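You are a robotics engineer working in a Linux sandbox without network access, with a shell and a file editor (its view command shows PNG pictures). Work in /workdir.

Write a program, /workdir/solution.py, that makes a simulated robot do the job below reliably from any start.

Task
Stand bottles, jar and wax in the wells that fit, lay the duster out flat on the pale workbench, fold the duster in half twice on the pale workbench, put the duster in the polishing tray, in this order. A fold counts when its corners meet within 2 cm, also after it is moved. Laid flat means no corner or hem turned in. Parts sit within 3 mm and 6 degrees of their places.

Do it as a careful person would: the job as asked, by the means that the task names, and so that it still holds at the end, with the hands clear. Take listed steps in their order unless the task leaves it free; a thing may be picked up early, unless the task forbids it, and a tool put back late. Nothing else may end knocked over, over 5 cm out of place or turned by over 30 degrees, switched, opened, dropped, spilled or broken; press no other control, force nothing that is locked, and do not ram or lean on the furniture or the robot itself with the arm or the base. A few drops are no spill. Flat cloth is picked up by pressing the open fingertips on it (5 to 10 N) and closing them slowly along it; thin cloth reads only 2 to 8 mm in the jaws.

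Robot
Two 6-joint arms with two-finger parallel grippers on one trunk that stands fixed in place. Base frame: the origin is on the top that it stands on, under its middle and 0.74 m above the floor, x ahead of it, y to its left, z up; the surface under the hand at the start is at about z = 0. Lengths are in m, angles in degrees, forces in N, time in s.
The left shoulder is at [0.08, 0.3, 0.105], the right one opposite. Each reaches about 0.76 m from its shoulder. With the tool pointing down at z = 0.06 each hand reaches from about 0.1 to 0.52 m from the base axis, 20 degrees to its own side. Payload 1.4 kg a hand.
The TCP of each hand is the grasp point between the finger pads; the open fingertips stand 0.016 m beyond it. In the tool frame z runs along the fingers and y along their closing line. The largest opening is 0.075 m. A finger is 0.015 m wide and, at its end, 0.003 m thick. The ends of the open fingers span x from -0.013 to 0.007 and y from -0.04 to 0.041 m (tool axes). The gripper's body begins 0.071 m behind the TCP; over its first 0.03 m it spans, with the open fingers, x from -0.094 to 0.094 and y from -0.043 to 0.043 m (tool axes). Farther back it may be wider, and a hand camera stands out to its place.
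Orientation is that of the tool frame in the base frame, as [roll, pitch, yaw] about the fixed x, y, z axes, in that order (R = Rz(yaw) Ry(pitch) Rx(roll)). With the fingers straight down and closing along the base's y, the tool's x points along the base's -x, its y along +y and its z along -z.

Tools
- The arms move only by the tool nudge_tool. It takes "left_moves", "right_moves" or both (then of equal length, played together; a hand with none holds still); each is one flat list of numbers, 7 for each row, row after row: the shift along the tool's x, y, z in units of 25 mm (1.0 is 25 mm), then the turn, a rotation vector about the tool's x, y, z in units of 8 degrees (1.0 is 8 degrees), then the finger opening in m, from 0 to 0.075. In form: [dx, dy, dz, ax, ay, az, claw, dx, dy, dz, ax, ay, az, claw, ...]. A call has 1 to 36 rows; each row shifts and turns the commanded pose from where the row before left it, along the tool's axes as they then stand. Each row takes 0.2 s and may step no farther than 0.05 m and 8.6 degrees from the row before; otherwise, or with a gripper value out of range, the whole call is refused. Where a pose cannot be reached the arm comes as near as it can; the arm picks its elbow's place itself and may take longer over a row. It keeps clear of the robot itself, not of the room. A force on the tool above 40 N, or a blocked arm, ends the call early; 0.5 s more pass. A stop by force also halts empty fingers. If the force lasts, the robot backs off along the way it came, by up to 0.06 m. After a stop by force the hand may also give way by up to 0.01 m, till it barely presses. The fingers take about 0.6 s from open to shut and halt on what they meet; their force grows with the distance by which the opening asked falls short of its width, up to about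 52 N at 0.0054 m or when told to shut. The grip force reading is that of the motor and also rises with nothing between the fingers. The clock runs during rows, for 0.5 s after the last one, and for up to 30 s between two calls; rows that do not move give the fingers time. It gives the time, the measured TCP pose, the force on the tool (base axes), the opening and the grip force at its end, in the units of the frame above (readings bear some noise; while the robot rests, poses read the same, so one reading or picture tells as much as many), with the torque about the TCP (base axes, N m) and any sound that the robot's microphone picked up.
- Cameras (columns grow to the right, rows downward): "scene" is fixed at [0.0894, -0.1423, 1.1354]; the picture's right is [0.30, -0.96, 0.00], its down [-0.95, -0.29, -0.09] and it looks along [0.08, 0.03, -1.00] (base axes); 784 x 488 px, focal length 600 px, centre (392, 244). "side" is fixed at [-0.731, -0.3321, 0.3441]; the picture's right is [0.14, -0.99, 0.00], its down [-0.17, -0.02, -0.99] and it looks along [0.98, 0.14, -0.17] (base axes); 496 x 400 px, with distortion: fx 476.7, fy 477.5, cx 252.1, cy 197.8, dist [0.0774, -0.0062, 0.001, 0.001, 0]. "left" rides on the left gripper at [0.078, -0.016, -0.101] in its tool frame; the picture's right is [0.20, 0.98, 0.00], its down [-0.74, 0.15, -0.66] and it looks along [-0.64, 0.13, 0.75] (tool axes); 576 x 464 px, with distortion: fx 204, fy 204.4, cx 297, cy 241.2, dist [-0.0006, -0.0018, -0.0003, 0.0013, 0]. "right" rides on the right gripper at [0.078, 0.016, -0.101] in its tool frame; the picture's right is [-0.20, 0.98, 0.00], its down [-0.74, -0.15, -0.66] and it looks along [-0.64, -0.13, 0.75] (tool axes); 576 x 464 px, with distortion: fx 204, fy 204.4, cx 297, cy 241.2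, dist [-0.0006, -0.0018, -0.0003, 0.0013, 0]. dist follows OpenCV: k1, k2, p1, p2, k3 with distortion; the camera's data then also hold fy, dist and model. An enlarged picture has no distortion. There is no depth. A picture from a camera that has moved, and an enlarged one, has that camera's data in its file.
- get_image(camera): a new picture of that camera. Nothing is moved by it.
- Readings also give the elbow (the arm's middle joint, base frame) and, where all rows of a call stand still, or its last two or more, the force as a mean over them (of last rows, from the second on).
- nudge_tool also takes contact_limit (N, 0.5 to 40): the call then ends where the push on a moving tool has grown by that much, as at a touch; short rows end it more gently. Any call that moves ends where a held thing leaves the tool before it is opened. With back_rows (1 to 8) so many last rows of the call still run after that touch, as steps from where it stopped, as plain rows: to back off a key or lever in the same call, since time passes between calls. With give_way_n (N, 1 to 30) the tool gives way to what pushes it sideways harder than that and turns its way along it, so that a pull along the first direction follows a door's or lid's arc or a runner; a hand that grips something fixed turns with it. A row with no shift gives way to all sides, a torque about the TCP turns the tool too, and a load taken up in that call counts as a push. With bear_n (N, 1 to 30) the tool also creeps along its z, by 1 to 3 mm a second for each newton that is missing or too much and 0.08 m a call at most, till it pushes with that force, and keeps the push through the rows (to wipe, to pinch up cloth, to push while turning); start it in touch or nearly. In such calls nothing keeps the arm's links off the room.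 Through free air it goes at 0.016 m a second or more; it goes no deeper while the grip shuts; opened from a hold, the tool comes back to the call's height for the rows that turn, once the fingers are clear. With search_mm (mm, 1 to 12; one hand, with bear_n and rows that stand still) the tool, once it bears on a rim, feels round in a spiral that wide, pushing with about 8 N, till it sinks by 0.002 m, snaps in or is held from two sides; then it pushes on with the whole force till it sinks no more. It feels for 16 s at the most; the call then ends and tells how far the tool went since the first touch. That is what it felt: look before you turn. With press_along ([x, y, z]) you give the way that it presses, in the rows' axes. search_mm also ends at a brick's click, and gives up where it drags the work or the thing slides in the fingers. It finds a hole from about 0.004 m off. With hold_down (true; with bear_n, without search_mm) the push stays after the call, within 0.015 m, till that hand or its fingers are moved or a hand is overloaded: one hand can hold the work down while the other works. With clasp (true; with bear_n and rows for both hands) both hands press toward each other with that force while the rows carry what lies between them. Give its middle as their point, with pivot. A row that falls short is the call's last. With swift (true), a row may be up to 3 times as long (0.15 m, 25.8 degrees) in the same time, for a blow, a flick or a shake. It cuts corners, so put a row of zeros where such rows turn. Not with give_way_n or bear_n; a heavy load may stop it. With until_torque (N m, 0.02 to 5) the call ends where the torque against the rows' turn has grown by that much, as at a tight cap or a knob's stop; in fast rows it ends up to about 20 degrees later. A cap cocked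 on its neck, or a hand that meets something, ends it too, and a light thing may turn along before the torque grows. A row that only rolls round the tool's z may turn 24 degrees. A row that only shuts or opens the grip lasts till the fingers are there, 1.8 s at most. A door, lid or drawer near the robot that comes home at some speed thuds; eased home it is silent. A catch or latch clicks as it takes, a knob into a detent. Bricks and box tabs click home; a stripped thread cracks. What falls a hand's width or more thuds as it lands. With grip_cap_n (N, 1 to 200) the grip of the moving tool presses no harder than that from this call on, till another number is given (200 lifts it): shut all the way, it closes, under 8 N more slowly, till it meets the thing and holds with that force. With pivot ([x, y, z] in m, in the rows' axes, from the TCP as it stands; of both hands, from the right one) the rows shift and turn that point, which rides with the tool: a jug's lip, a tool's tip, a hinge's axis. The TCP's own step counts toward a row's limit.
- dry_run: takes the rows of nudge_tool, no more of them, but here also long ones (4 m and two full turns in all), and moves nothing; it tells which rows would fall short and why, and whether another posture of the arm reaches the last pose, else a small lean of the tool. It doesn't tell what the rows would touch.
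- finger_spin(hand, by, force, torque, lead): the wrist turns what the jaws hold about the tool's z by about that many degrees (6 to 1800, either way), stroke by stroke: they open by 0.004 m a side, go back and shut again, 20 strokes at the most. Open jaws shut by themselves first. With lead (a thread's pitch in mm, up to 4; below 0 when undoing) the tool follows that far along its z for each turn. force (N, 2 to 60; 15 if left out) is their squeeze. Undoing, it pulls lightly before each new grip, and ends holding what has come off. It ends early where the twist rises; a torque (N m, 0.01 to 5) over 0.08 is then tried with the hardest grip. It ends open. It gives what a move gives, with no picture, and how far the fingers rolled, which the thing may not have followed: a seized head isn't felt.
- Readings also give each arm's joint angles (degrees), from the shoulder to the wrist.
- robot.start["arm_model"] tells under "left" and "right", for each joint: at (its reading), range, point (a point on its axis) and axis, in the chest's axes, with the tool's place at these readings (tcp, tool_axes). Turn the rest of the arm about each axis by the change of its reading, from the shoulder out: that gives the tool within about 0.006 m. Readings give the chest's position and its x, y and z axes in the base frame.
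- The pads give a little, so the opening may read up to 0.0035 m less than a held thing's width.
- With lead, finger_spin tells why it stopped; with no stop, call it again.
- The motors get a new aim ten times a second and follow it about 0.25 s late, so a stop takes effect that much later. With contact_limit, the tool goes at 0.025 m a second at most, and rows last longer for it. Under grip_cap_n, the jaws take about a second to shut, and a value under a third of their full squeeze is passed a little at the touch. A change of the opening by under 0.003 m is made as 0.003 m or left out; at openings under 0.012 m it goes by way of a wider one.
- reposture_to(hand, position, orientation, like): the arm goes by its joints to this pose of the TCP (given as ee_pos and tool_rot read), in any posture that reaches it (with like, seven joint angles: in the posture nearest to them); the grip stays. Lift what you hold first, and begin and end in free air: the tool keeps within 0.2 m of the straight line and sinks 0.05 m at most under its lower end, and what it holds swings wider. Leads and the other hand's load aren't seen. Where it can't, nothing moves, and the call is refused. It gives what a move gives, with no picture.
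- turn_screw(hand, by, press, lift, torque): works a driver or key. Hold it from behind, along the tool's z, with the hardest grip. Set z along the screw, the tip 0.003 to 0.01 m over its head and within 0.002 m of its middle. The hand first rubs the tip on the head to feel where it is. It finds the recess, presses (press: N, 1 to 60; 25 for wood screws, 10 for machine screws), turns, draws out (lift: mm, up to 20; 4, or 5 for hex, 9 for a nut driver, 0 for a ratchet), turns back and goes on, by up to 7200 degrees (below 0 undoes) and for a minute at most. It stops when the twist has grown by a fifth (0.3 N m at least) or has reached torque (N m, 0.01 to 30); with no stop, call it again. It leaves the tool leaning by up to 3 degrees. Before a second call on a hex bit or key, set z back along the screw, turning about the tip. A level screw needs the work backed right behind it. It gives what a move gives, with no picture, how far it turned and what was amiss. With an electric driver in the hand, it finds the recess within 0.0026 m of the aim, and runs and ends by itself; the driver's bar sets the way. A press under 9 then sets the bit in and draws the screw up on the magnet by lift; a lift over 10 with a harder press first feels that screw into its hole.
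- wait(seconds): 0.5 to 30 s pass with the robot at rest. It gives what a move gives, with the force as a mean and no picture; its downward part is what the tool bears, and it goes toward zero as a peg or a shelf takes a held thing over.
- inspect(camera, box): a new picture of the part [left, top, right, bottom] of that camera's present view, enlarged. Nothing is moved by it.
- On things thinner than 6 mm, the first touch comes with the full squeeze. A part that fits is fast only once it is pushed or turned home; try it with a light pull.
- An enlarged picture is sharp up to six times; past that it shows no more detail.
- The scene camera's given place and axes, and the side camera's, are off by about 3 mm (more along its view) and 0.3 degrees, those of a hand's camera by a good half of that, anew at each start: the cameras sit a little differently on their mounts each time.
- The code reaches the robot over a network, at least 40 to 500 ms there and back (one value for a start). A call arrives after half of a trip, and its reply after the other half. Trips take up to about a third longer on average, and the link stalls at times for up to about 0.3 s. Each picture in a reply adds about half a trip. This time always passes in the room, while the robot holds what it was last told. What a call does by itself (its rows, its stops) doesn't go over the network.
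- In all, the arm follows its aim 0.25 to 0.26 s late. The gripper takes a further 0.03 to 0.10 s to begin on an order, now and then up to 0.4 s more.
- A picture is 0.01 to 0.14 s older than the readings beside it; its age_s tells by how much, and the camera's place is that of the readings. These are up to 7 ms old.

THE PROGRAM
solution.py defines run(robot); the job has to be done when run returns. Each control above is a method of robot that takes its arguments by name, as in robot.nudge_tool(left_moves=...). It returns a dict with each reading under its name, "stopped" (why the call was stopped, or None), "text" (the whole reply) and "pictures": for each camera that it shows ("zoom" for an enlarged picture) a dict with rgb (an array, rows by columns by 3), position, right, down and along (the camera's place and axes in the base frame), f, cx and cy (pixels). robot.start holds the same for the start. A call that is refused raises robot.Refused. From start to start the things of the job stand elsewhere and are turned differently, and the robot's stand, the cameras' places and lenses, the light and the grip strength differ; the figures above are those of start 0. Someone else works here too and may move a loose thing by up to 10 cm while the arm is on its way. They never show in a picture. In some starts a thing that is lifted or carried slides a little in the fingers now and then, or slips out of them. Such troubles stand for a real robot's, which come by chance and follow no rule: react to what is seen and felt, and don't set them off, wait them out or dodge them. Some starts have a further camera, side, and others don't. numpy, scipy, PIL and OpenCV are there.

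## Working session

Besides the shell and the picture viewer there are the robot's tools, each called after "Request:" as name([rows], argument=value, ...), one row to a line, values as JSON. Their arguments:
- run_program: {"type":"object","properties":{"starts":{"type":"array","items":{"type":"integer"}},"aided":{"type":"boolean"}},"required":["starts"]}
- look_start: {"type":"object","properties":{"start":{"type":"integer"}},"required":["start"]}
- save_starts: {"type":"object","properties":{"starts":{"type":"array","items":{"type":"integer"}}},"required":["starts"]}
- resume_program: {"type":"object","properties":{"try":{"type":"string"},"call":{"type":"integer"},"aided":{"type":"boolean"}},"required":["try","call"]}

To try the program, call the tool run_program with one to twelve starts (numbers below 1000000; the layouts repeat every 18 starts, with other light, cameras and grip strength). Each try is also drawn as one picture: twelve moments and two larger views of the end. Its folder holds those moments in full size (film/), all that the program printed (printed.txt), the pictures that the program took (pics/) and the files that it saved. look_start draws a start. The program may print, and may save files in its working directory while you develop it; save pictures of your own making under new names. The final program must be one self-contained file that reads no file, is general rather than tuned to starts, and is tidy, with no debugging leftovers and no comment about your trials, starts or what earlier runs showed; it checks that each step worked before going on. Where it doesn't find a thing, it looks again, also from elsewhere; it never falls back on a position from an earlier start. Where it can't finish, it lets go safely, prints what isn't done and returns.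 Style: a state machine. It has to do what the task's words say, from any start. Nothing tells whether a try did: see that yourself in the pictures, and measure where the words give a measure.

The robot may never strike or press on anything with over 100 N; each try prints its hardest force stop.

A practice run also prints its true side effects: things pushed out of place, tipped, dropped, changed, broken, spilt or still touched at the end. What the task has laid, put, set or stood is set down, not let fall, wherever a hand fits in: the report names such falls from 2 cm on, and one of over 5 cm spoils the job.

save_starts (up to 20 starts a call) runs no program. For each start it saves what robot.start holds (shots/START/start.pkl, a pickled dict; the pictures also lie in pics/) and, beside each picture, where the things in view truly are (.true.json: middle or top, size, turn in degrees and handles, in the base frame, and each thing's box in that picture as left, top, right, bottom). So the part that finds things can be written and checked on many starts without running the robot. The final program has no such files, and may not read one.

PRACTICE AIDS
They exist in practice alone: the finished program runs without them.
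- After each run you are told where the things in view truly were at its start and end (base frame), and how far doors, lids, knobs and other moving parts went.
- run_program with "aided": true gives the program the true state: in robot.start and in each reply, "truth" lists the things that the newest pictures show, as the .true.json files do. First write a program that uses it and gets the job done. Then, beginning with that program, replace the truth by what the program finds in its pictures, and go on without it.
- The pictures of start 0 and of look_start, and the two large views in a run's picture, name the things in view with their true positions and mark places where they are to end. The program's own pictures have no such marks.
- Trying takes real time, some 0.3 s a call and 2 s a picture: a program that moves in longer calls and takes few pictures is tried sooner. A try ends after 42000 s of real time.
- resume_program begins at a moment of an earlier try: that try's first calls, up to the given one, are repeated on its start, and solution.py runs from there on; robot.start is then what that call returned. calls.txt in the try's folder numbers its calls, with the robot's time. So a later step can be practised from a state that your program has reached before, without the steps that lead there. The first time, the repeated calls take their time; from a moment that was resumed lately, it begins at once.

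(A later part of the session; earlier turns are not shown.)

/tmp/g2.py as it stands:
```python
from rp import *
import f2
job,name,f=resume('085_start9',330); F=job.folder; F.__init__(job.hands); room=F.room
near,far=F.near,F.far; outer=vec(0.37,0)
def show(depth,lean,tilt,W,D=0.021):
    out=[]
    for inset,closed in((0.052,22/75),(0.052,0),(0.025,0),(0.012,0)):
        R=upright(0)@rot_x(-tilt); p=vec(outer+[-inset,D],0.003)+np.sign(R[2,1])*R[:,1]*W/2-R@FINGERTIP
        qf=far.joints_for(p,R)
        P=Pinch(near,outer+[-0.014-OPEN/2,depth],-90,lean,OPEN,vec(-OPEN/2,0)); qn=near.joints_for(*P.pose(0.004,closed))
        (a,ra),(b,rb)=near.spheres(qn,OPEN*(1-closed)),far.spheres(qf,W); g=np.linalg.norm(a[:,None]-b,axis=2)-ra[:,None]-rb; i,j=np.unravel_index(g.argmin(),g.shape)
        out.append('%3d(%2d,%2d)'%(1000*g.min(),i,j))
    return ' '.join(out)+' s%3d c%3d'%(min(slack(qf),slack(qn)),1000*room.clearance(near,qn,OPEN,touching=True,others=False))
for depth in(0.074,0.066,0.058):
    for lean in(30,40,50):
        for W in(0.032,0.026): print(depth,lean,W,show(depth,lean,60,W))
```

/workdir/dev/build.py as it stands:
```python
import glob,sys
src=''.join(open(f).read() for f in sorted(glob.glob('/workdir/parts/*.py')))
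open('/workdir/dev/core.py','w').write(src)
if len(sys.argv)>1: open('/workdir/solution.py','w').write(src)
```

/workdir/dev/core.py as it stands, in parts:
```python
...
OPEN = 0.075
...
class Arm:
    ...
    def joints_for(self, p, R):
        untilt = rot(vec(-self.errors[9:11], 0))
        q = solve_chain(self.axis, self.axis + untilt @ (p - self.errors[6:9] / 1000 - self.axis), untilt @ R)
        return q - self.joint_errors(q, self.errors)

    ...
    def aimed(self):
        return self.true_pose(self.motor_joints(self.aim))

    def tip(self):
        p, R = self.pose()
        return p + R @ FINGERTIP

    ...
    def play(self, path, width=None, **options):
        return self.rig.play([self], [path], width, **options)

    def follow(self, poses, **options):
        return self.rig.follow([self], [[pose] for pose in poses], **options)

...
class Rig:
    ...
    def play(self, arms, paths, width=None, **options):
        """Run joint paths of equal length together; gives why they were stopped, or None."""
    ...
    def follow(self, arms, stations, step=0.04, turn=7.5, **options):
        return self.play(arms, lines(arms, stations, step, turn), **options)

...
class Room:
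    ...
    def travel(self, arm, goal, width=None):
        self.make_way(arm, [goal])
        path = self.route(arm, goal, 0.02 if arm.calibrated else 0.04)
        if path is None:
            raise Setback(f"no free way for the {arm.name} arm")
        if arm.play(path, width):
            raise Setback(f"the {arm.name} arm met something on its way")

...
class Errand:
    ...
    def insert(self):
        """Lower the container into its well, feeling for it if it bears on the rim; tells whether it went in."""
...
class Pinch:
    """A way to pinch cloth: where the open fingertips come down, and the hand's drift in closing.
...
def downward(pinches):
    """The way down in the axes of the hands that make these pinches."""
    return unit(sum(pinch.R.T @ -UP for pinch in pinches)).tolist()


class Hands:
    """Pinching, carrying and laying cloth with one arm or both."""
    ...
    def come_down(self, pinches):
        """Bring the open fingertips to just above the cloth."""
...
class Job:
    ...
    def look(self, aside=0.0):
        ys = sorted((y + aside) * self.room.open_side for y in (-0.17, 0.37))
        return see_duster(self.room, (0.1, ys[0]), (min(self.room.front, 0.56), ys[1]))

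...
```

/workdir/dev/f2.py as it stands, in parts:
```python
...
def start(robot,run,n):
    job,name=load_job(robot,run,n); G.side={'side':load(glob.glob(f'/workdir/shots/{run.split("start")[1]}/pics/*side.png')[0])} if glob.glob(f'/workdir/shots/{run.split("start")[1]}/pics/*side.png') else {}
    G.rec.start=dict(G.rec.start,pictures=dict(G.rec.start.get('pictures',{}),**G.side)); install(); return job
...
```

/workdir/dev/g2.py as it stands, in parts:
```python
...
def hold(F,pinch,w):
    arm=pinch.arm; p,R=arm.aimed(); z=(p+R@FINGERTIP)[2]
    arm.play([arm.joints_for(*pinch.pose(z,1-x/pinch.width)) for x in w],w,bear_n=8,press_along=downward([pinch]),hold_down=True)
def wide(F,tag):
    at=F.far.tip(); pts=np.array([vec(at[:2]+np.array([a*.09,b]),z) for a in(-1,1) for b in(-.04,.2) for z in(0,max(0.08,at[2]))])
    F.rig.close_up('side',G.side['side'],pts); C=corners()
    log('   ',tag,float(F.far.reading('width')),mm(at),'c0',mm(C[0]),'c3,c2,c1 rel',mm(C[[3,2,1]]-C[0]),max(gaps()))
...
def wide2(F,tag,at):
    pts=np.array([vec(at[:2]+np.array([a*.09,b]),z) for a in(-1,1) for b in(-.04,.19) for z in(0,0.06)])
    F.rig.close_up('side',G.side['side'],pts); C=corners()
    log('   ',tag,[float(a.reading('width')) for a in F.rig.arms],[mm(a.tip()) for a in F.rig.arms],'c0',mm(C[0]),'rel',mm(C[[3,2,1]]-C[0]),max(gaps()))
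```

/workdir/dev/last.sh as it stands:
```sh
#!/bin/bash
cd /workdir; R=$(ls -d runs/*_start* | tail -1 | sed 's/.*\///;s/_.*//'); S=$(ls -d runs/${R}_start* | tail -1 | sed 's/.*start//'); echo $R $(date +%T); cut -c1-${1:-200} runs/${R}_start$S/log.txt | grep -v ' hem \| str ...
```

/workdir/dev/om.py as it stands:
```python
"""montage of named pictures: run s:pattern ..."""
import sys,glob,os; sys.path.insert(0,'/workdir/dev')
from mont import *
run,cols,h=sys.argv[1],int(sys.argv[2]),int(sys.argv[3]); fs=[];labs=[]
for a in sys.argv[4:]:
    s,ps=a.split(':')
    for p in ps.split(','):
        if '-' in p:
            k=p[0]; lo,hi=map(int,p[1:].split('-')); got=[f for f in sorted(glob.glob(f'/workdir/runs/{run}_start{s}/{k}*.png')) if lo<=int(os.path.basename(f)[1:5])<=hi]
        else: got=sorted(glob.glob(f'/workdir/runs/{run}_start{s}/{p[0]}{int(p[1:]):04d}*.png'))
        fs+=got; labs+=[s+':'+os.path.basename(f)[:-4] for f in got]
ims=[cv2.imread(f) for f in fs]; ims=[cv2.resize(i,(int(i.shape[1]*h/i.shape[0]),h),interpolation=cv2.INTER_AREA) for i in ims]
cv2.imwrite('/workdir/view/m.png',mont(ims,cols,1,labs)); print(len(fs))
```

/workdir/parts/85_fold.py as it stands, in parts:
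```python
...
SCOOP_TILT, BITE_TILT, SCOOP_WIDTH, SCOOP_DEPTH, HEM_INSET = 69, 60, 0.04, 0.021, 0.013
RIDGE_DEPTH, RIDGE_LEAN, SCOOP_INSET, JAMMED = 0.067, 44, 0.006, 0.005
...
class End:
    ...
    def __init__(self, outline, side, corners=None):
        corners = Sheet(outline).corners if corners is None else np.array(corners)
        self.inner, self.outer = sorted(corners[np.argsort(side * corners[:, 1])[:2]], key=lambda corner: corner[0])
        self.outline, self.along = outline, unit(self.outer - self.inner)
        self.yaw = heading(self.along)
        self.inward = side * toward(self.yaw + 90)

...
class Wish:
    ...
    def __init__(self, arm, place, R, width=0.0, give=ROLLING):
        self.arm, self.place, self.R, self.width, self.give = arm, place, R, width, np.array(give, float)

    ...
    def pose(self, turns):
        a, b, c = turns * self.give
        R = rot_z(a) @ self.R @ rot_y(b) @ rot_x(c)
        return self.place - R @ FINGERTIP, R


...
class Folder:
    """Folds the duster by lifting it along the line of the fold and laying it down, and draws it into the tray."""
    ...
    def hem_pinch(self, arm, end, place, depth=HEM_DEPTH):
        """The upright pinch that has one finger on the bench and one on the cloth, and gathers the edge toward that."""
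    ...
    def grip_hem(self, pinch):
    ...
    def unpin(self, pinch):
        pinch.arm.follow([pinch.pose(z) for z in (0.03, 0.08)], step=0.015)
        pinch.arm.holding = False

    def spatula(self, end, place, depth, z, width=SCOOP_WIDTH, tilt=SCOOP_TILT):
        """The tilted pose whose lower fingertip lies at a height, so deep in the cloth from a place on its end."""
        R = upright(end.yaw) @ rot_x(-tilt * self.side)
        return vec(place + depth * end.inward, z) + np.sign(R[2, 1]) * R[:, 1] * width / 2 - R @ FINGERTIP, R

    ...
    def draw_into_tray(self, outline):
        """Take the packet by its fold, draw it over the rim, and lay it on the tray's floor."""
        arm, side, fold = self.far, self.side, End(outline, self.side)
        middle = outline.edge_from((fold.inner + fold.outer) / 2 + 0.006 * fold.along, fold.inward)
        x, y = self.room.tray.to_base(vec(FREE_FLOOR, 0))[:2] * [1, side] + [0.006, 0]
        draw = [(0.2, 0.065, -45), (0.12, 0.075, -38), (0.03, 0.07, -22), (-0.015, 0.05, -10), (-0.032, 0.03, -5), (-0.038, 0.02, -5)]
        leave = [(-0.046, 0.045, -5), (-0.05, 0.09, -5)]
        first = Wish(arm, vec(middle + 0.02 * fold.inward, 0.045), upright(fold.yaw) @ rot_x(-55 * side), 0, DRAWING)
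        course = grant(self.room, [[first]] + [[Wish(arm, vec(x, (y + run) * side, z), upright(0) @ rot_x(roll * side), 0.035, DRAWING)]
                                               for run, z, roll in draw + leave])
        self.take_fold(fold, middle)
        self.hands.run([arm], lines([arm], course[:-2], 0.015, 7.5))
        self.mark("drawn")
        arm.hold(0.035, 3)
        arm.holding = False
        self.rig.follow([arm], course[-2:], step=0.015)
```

View /workdir/view/m.png

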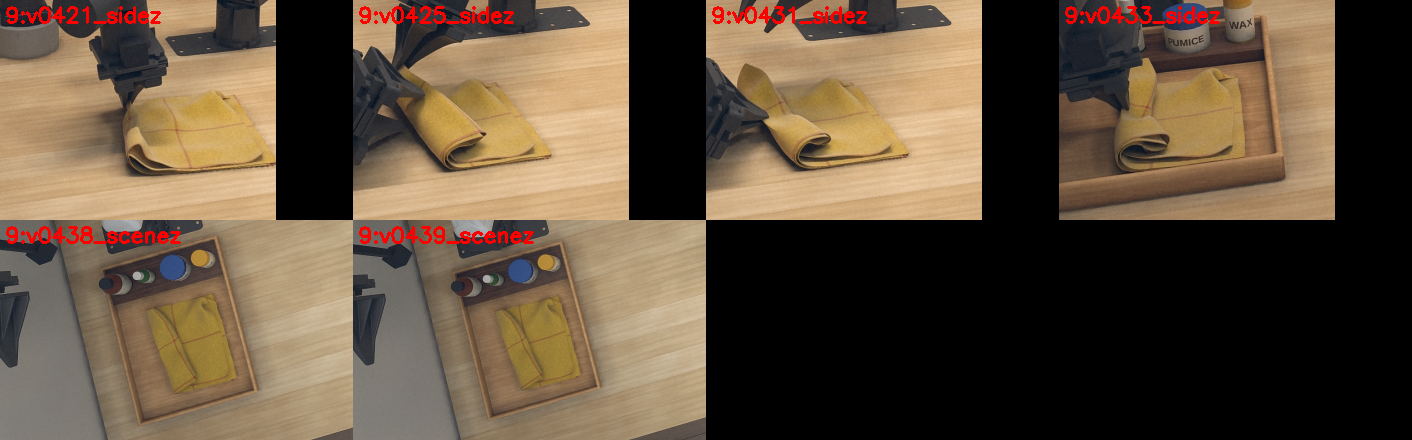

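```bash
cd /workdir && cat >> dev/g2.py <<'EOF'
def take_fold(F,fold,middle,depth=0.032,inset=None,force=10):
    near,far,side=F.near,F.far,F.side
    pin=Pinch(near,middle+0.1*fold.inward+0.028*fold.along,fold.yaw-90*side,RIDGE_LEAN,OPEN)
    at=middle if inset is None else fold.inner+inset*fold.along
    hem=F.hem_pinch(far,fold,at,depth); at=hem.end-depth*fold.inward
    F.hands.come_down([pin])
    p,R=near.aimed(); near.play([near.joints_for(p,R)]*9,OPEN,bear_n=force,press_along=downward([pin]),hold_down=True); near.holding=True
    F.room.travel(far,far.joints_for(*hem.pose(0.05)),hem.width)
    F.grip_hem(hem); wide2(F,'gripped',middle)
    far.follow([F.spatula(fold,at,depth-0.004,0.012,0.02,0)]*2,width=0.02)
    far.follow([F.spatula(fold,at,depth-0.004,z,0.02,t) for z,t in((0.011,30),(0.007,BITE_TILT))],width=0.02); wide2(F,'rolled',middle)
    if inset is not None: far.follow([F.spatula(fold,middle,depth-0.004,0.007,0.02,BITE_TILT)],step=0.005); wide2(F,'traced',middle)
    far.follow([F.spatula(fold,middle,depth-0.004,0.011,0,BITE_TILT)]*3,width=0); far.hold(rows=2,grip_cap_n=40); far.hold(grip_cap_n=200)
    F.unpin(pin); far.holding=True; wide2(F,'shut',middle)
EOF
cat > solution.py <<'EOF'
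import sys; sys.path.insert(0,'/workdir/dev')
from w import *
import f2,g2
def run(robot):
    job=f2.start(robot,'117_start9',400); job.folder.__init__(job.hands); F=job.folder
    Folder.mark=lambda F,tag: g2.wide2(F,tag,F.far.tip()); Folder.take_fold=g2.take_fold
    F.draw_into_tray(job.look()); g2.wide(F,'end')
EOF
sed -i 's/(-0.015, 0.05, -10), (-0.032, 0.03, -5), (-0.038, 0.02, -5)\]/(-0.025, 0.05, -10), (-0.048, 0.03, -5), (-0.056, 0.02, -5)]/; s/leave = \[(-0.046, 0.045, -5), (-0.05, 0.09, -5)\]/leave = [(-0.06, 0.045, -5), (-0.062, 0.09, -5)]/' parts/85_fold.py; python3 dev/build.py
```

```text
(no output)
```

Request:
resume_program(try="117_start9", call=400, aided=true)

```text
start 9: the program ran to its end; ended at 813 s after 33 calls; force stops 0; side effects: none; picture: runs/135_start9/film.png
truly, at the start (base frame, m): polishing tray middle [0.243, -0.012, 0.014], turned 29.0 degrees; shellac bottle middle [0.284, 0.028, 0.054], turned 29.0 degrees; oil bottle middle [0.244, -0.119, 0.046], turned 29.0 degrees; pumice jar middle [0.323, -0.065, 0.034], turned 29.0 degrees; wax stick middle [0.201, -0.029, 0.044], turned 29.0 degrees; duster middle [0.294, 0.571, 0.017], its own corners [[0.241, 0.458, 0.001], [0.215, 0.587, 0.001], [0.411, 0.645, 0.001], [0.406, 0.59, 0.001]], 27% lying open; pale workbench top [0.16, 0.345, 0.0], turned -90.0 degrees; polishing tray top [0.26, -0.043, 0.006], turned 29.0 degrees
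truly, at the end (base frame, m): polishing tray middle [0.279, -0.295, 0.014], turned 90.0 degrees; shellac bottle middle [0.162, -0.38, 0.054], turned 61.0 degrees; oil bottle middle [0.162, -0.325, 0.046], turned 78.0 degrees; pumice jar middle [0.162, -0.265, 0.034], turned 86.0 degrees; wax stick middle [0.162, -0.205, 0.044], turned 97.0 degrees; duster middle [0.322, -0.284, 0.01], its own corners [[0.403, -0.193, 0.007], [0.395, -0.212, 0.018], [0.401, -0.192, 0.01], [0.403, -0.198, 0.008]], 25% lying open; pale workbench top [0.16, 0.345, 0.0], turned -90.0 degrees; polishing tray top [0.315, -0.295, 0.006], turned 90.0 degrees
```

```bash
cd /workdir && dev/last.sh 200 v412-470 3 220
```

```text
135 11:05:09
402 see [[401,170,1],[391,162,13],[399,175,3],[401,165,2]] 0.27 top 0.018 share 0.25 [175,179,175,173] stray 4 [3,3,4,1] whole 1 [17, 5, 5, 18, 15, 10]
414    ! stopped in row 22 (right hand): the held thing left the tool; the commanded pose is now the measured one
415    ! stopped in row 6 (right hand): the held thing left the tool; the commanded pose is now the measured one
420     gripped [0.0746, 0.0026] ['[345,92,7]', '[308,38,5]'] c0 [405,159,1] rel [[0,-5,1],[-2,4,2],[-11,-8,13]] 18
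423     rolled [0.0746, 0.0205] ['[345,92,7]', '[310,39,9]'] c0 [405,159,1] rel [[0,-5,1],[-2,4,2],[-11,-8,12]] 18
428     shut [0.0749, 0.0026] ['[344,99,70]', '[310,35,7]'] c0 [404,162,1] rel [[-1,-5,1],[-2,4,2],[-11,-8,12]] 18
430     drawn [0.0749, 0.0026] ['[344,99,70]', '[326,-343,18]'] c0 [403,-194,7] rel [[0,-4,1],[-2,2,3],[-8,-19,10]] 22
433     end 0.0346 [324,-352,83] c0 [403,-193,7] c3,c2,c1 rel [[0,-5,1],[-2,1,3],[-8,-19,11]] 23
6
```

View /workdir/view/m.png

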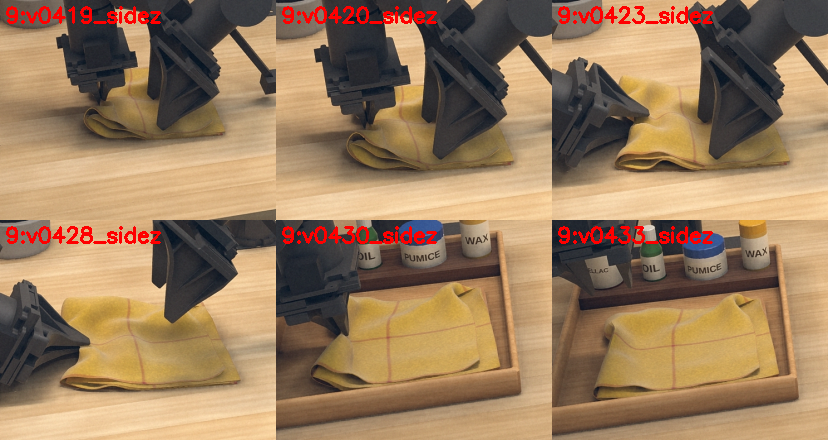

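```bash
cd /workdir && cat > solution.py <<'EOF'
import sys; sys.path.insert(0,'/workdir/dev')
from w import *
import f2,g2
def run(robot):
    job=f2.start(robot,'117_start9',400); job.folder.__init__(job.hands); F=job.folder
    Folder.mark=lambda F,tag: g2.wide2(F,tag,F.far.tip()); Folder.take_fold=lambda F,f,m: g2.take_fold(F,f,m,0.047,0.023,6)
    r=Hands.run
    def run(H,arms,paths):
        n=len(paths[0])
        for a,b in((0,n//4),(n//4,n//2),(n//2,3*n//4),(3*n//4,n)): r(H,arms,[paths[0][a:b]]); g2.wide(F,'part')
    Hands.run=run
    F.draw_into_tray(job.look()); g2.wide(F,'end')
EOF
sed -i 's/middle+0.1\*fold.inward+0.028\*fold.along/middle+0.115*fold.inward+0.0*fold.along/' dev/g2.py
```

```text
(no output)
```

Request:
resume_program(try="117_start9", call=400, aided=true)

```text
start 9: the program ran to its end; ended at 821 s after 40 calls; force stops 0; side effects: none; picture: runs/136_start9/film.png
truly, at the start (base frame, m): polishing tray middle [0.243, -0.012, 0.014], turned 29.0 degrees; shellac bottle middle [0.284, 0.028, 0.054], turned 29.0 degrees; oil bottle middle [0.244, -0.119, 0.046], turned 29.0 degrees; pumice jar middle [0.323, -0.065, 0.034], turned 29.0 degrees; wax stick middle [0.201, -0.029, 0.044], turned 29.0 degrees; duster middle [0.294, 0.571, 0.017], its own corners [[0.241, 0.458, 0.001], [0.215, 0.587, 0.001], [0.411, 0.645, 0.001], [0.406, 0.59, 0.001]], 27% lying open; pale workbench top [0.16, 0.345, 0.0], turned -90.0 degrees; polishing tray top [0.26, -0.043, 0.006], turned 29.0 degrees
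truly, at the end (base frame, m): polishing tray middle [0.279, -0.295, 0.014], turned 90.0 degrees; shellac bottle middle [0.162, -0.38, 0.054], turned 61.0 degrees; oil bottle middle [0.162, -0.325, 0.046], turned 78.0 degrees; pumice jar middle [0.162, -0.265, 0.034], turned 86.0 degrees; wax stick middle [0.162, -0.205, 0.044], turned 97.0 degrees; duster middle [0.326, -0.297, 0.01], its own corners [[0.386, -0.194, 0.007], [0.396, -0.223, 0.017], [0.384, -0.192, 0.01], [0.387, -0.196, 0.008]], 26% lying open; pale workbench top [0.16, 0.345, 0.0], turned -90.0 degrees; polishing tray top [0.315, -0.295, 0.006], turned 90.0 degrees
```

```bash
cd /workdir && dev/last.sh 200 v412-470 4 200
```

```text
136 11:08:26
402 see [[401,170,1],[391,162,13],[399,175,3],[401,165,2]] 0.27 top 0.018 share 0.25 [175,179,175,173] stray 4 [3,3,4,1] whole 1 [17, 5, 5, 18, 15, 10]
413    ! stopped in row 26 (right hand): the held thing left the tool; the commanded pose is now the measured one
418     gripped [0.0746, 0.0026] ['[318,115,8]', '[237,59,6]'] c0 [402,164,1] rel [[-1,-5,1],[-1,3,1],[-9,-8,10]] 16
421     rolled [0.0746, 0.0205] ['[318,115,8]', '[240,61,11]'] c0 [402,165,1] rel [[-1,-5,1],[-1,2,1],[-10,-9,10]] 16
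423     traced [0.0746, 0.0205] ['[318,115,8]', '[310,55,12]'] c0 [402,166,1] rel [[-2,-5,1],[-3,4,1],[-11,-7,11]] 17
428     shut [0.0749, 0.0026] ['[318,116,75]', '[310,50,7]'] c0 [398,173,1] rel [[-1,-4,1],[-3,4,1],[-9,-7,11]] 16
430     part 0.0026 [317,-25,48] c0 [376,113,1] c3,c2,c1 rel [[0,-4,1],[-4,3,2],[1,-23,11]] 27
432     part 0.0026 [325,-130,65] c0 [376,0,1] c3,c2,c1 rel [[1,-4,1],[-3,3,2],[3,-23,10]] 27
434     part 0.0026 [326,-245,66] c0 [382,-104,1] c3,c2,c1 rel [[1,-5,1],[-3,1,1],[8,-23,13]] 29
436     part 0.0026 [328,-345,17] c0 [386,-194,7] c3,c2,c1 rel [[1,-3,1],[-2,2,3],[10,-29,10]] 33
437     drawn [0.0749, 0.0026] ['[319,116,75]', '[328,-345,17]'] c0 [386,-194,7] rel [[1,-3,1],[-2,2,3],[10,-29,10]] 33
440     end 0.0346 [326,-353,83] c0 [386,-194,7] c3,c2,c1 rel [[1,-2,1],[-2,2,3],[10,-29,10]] 33
11
```

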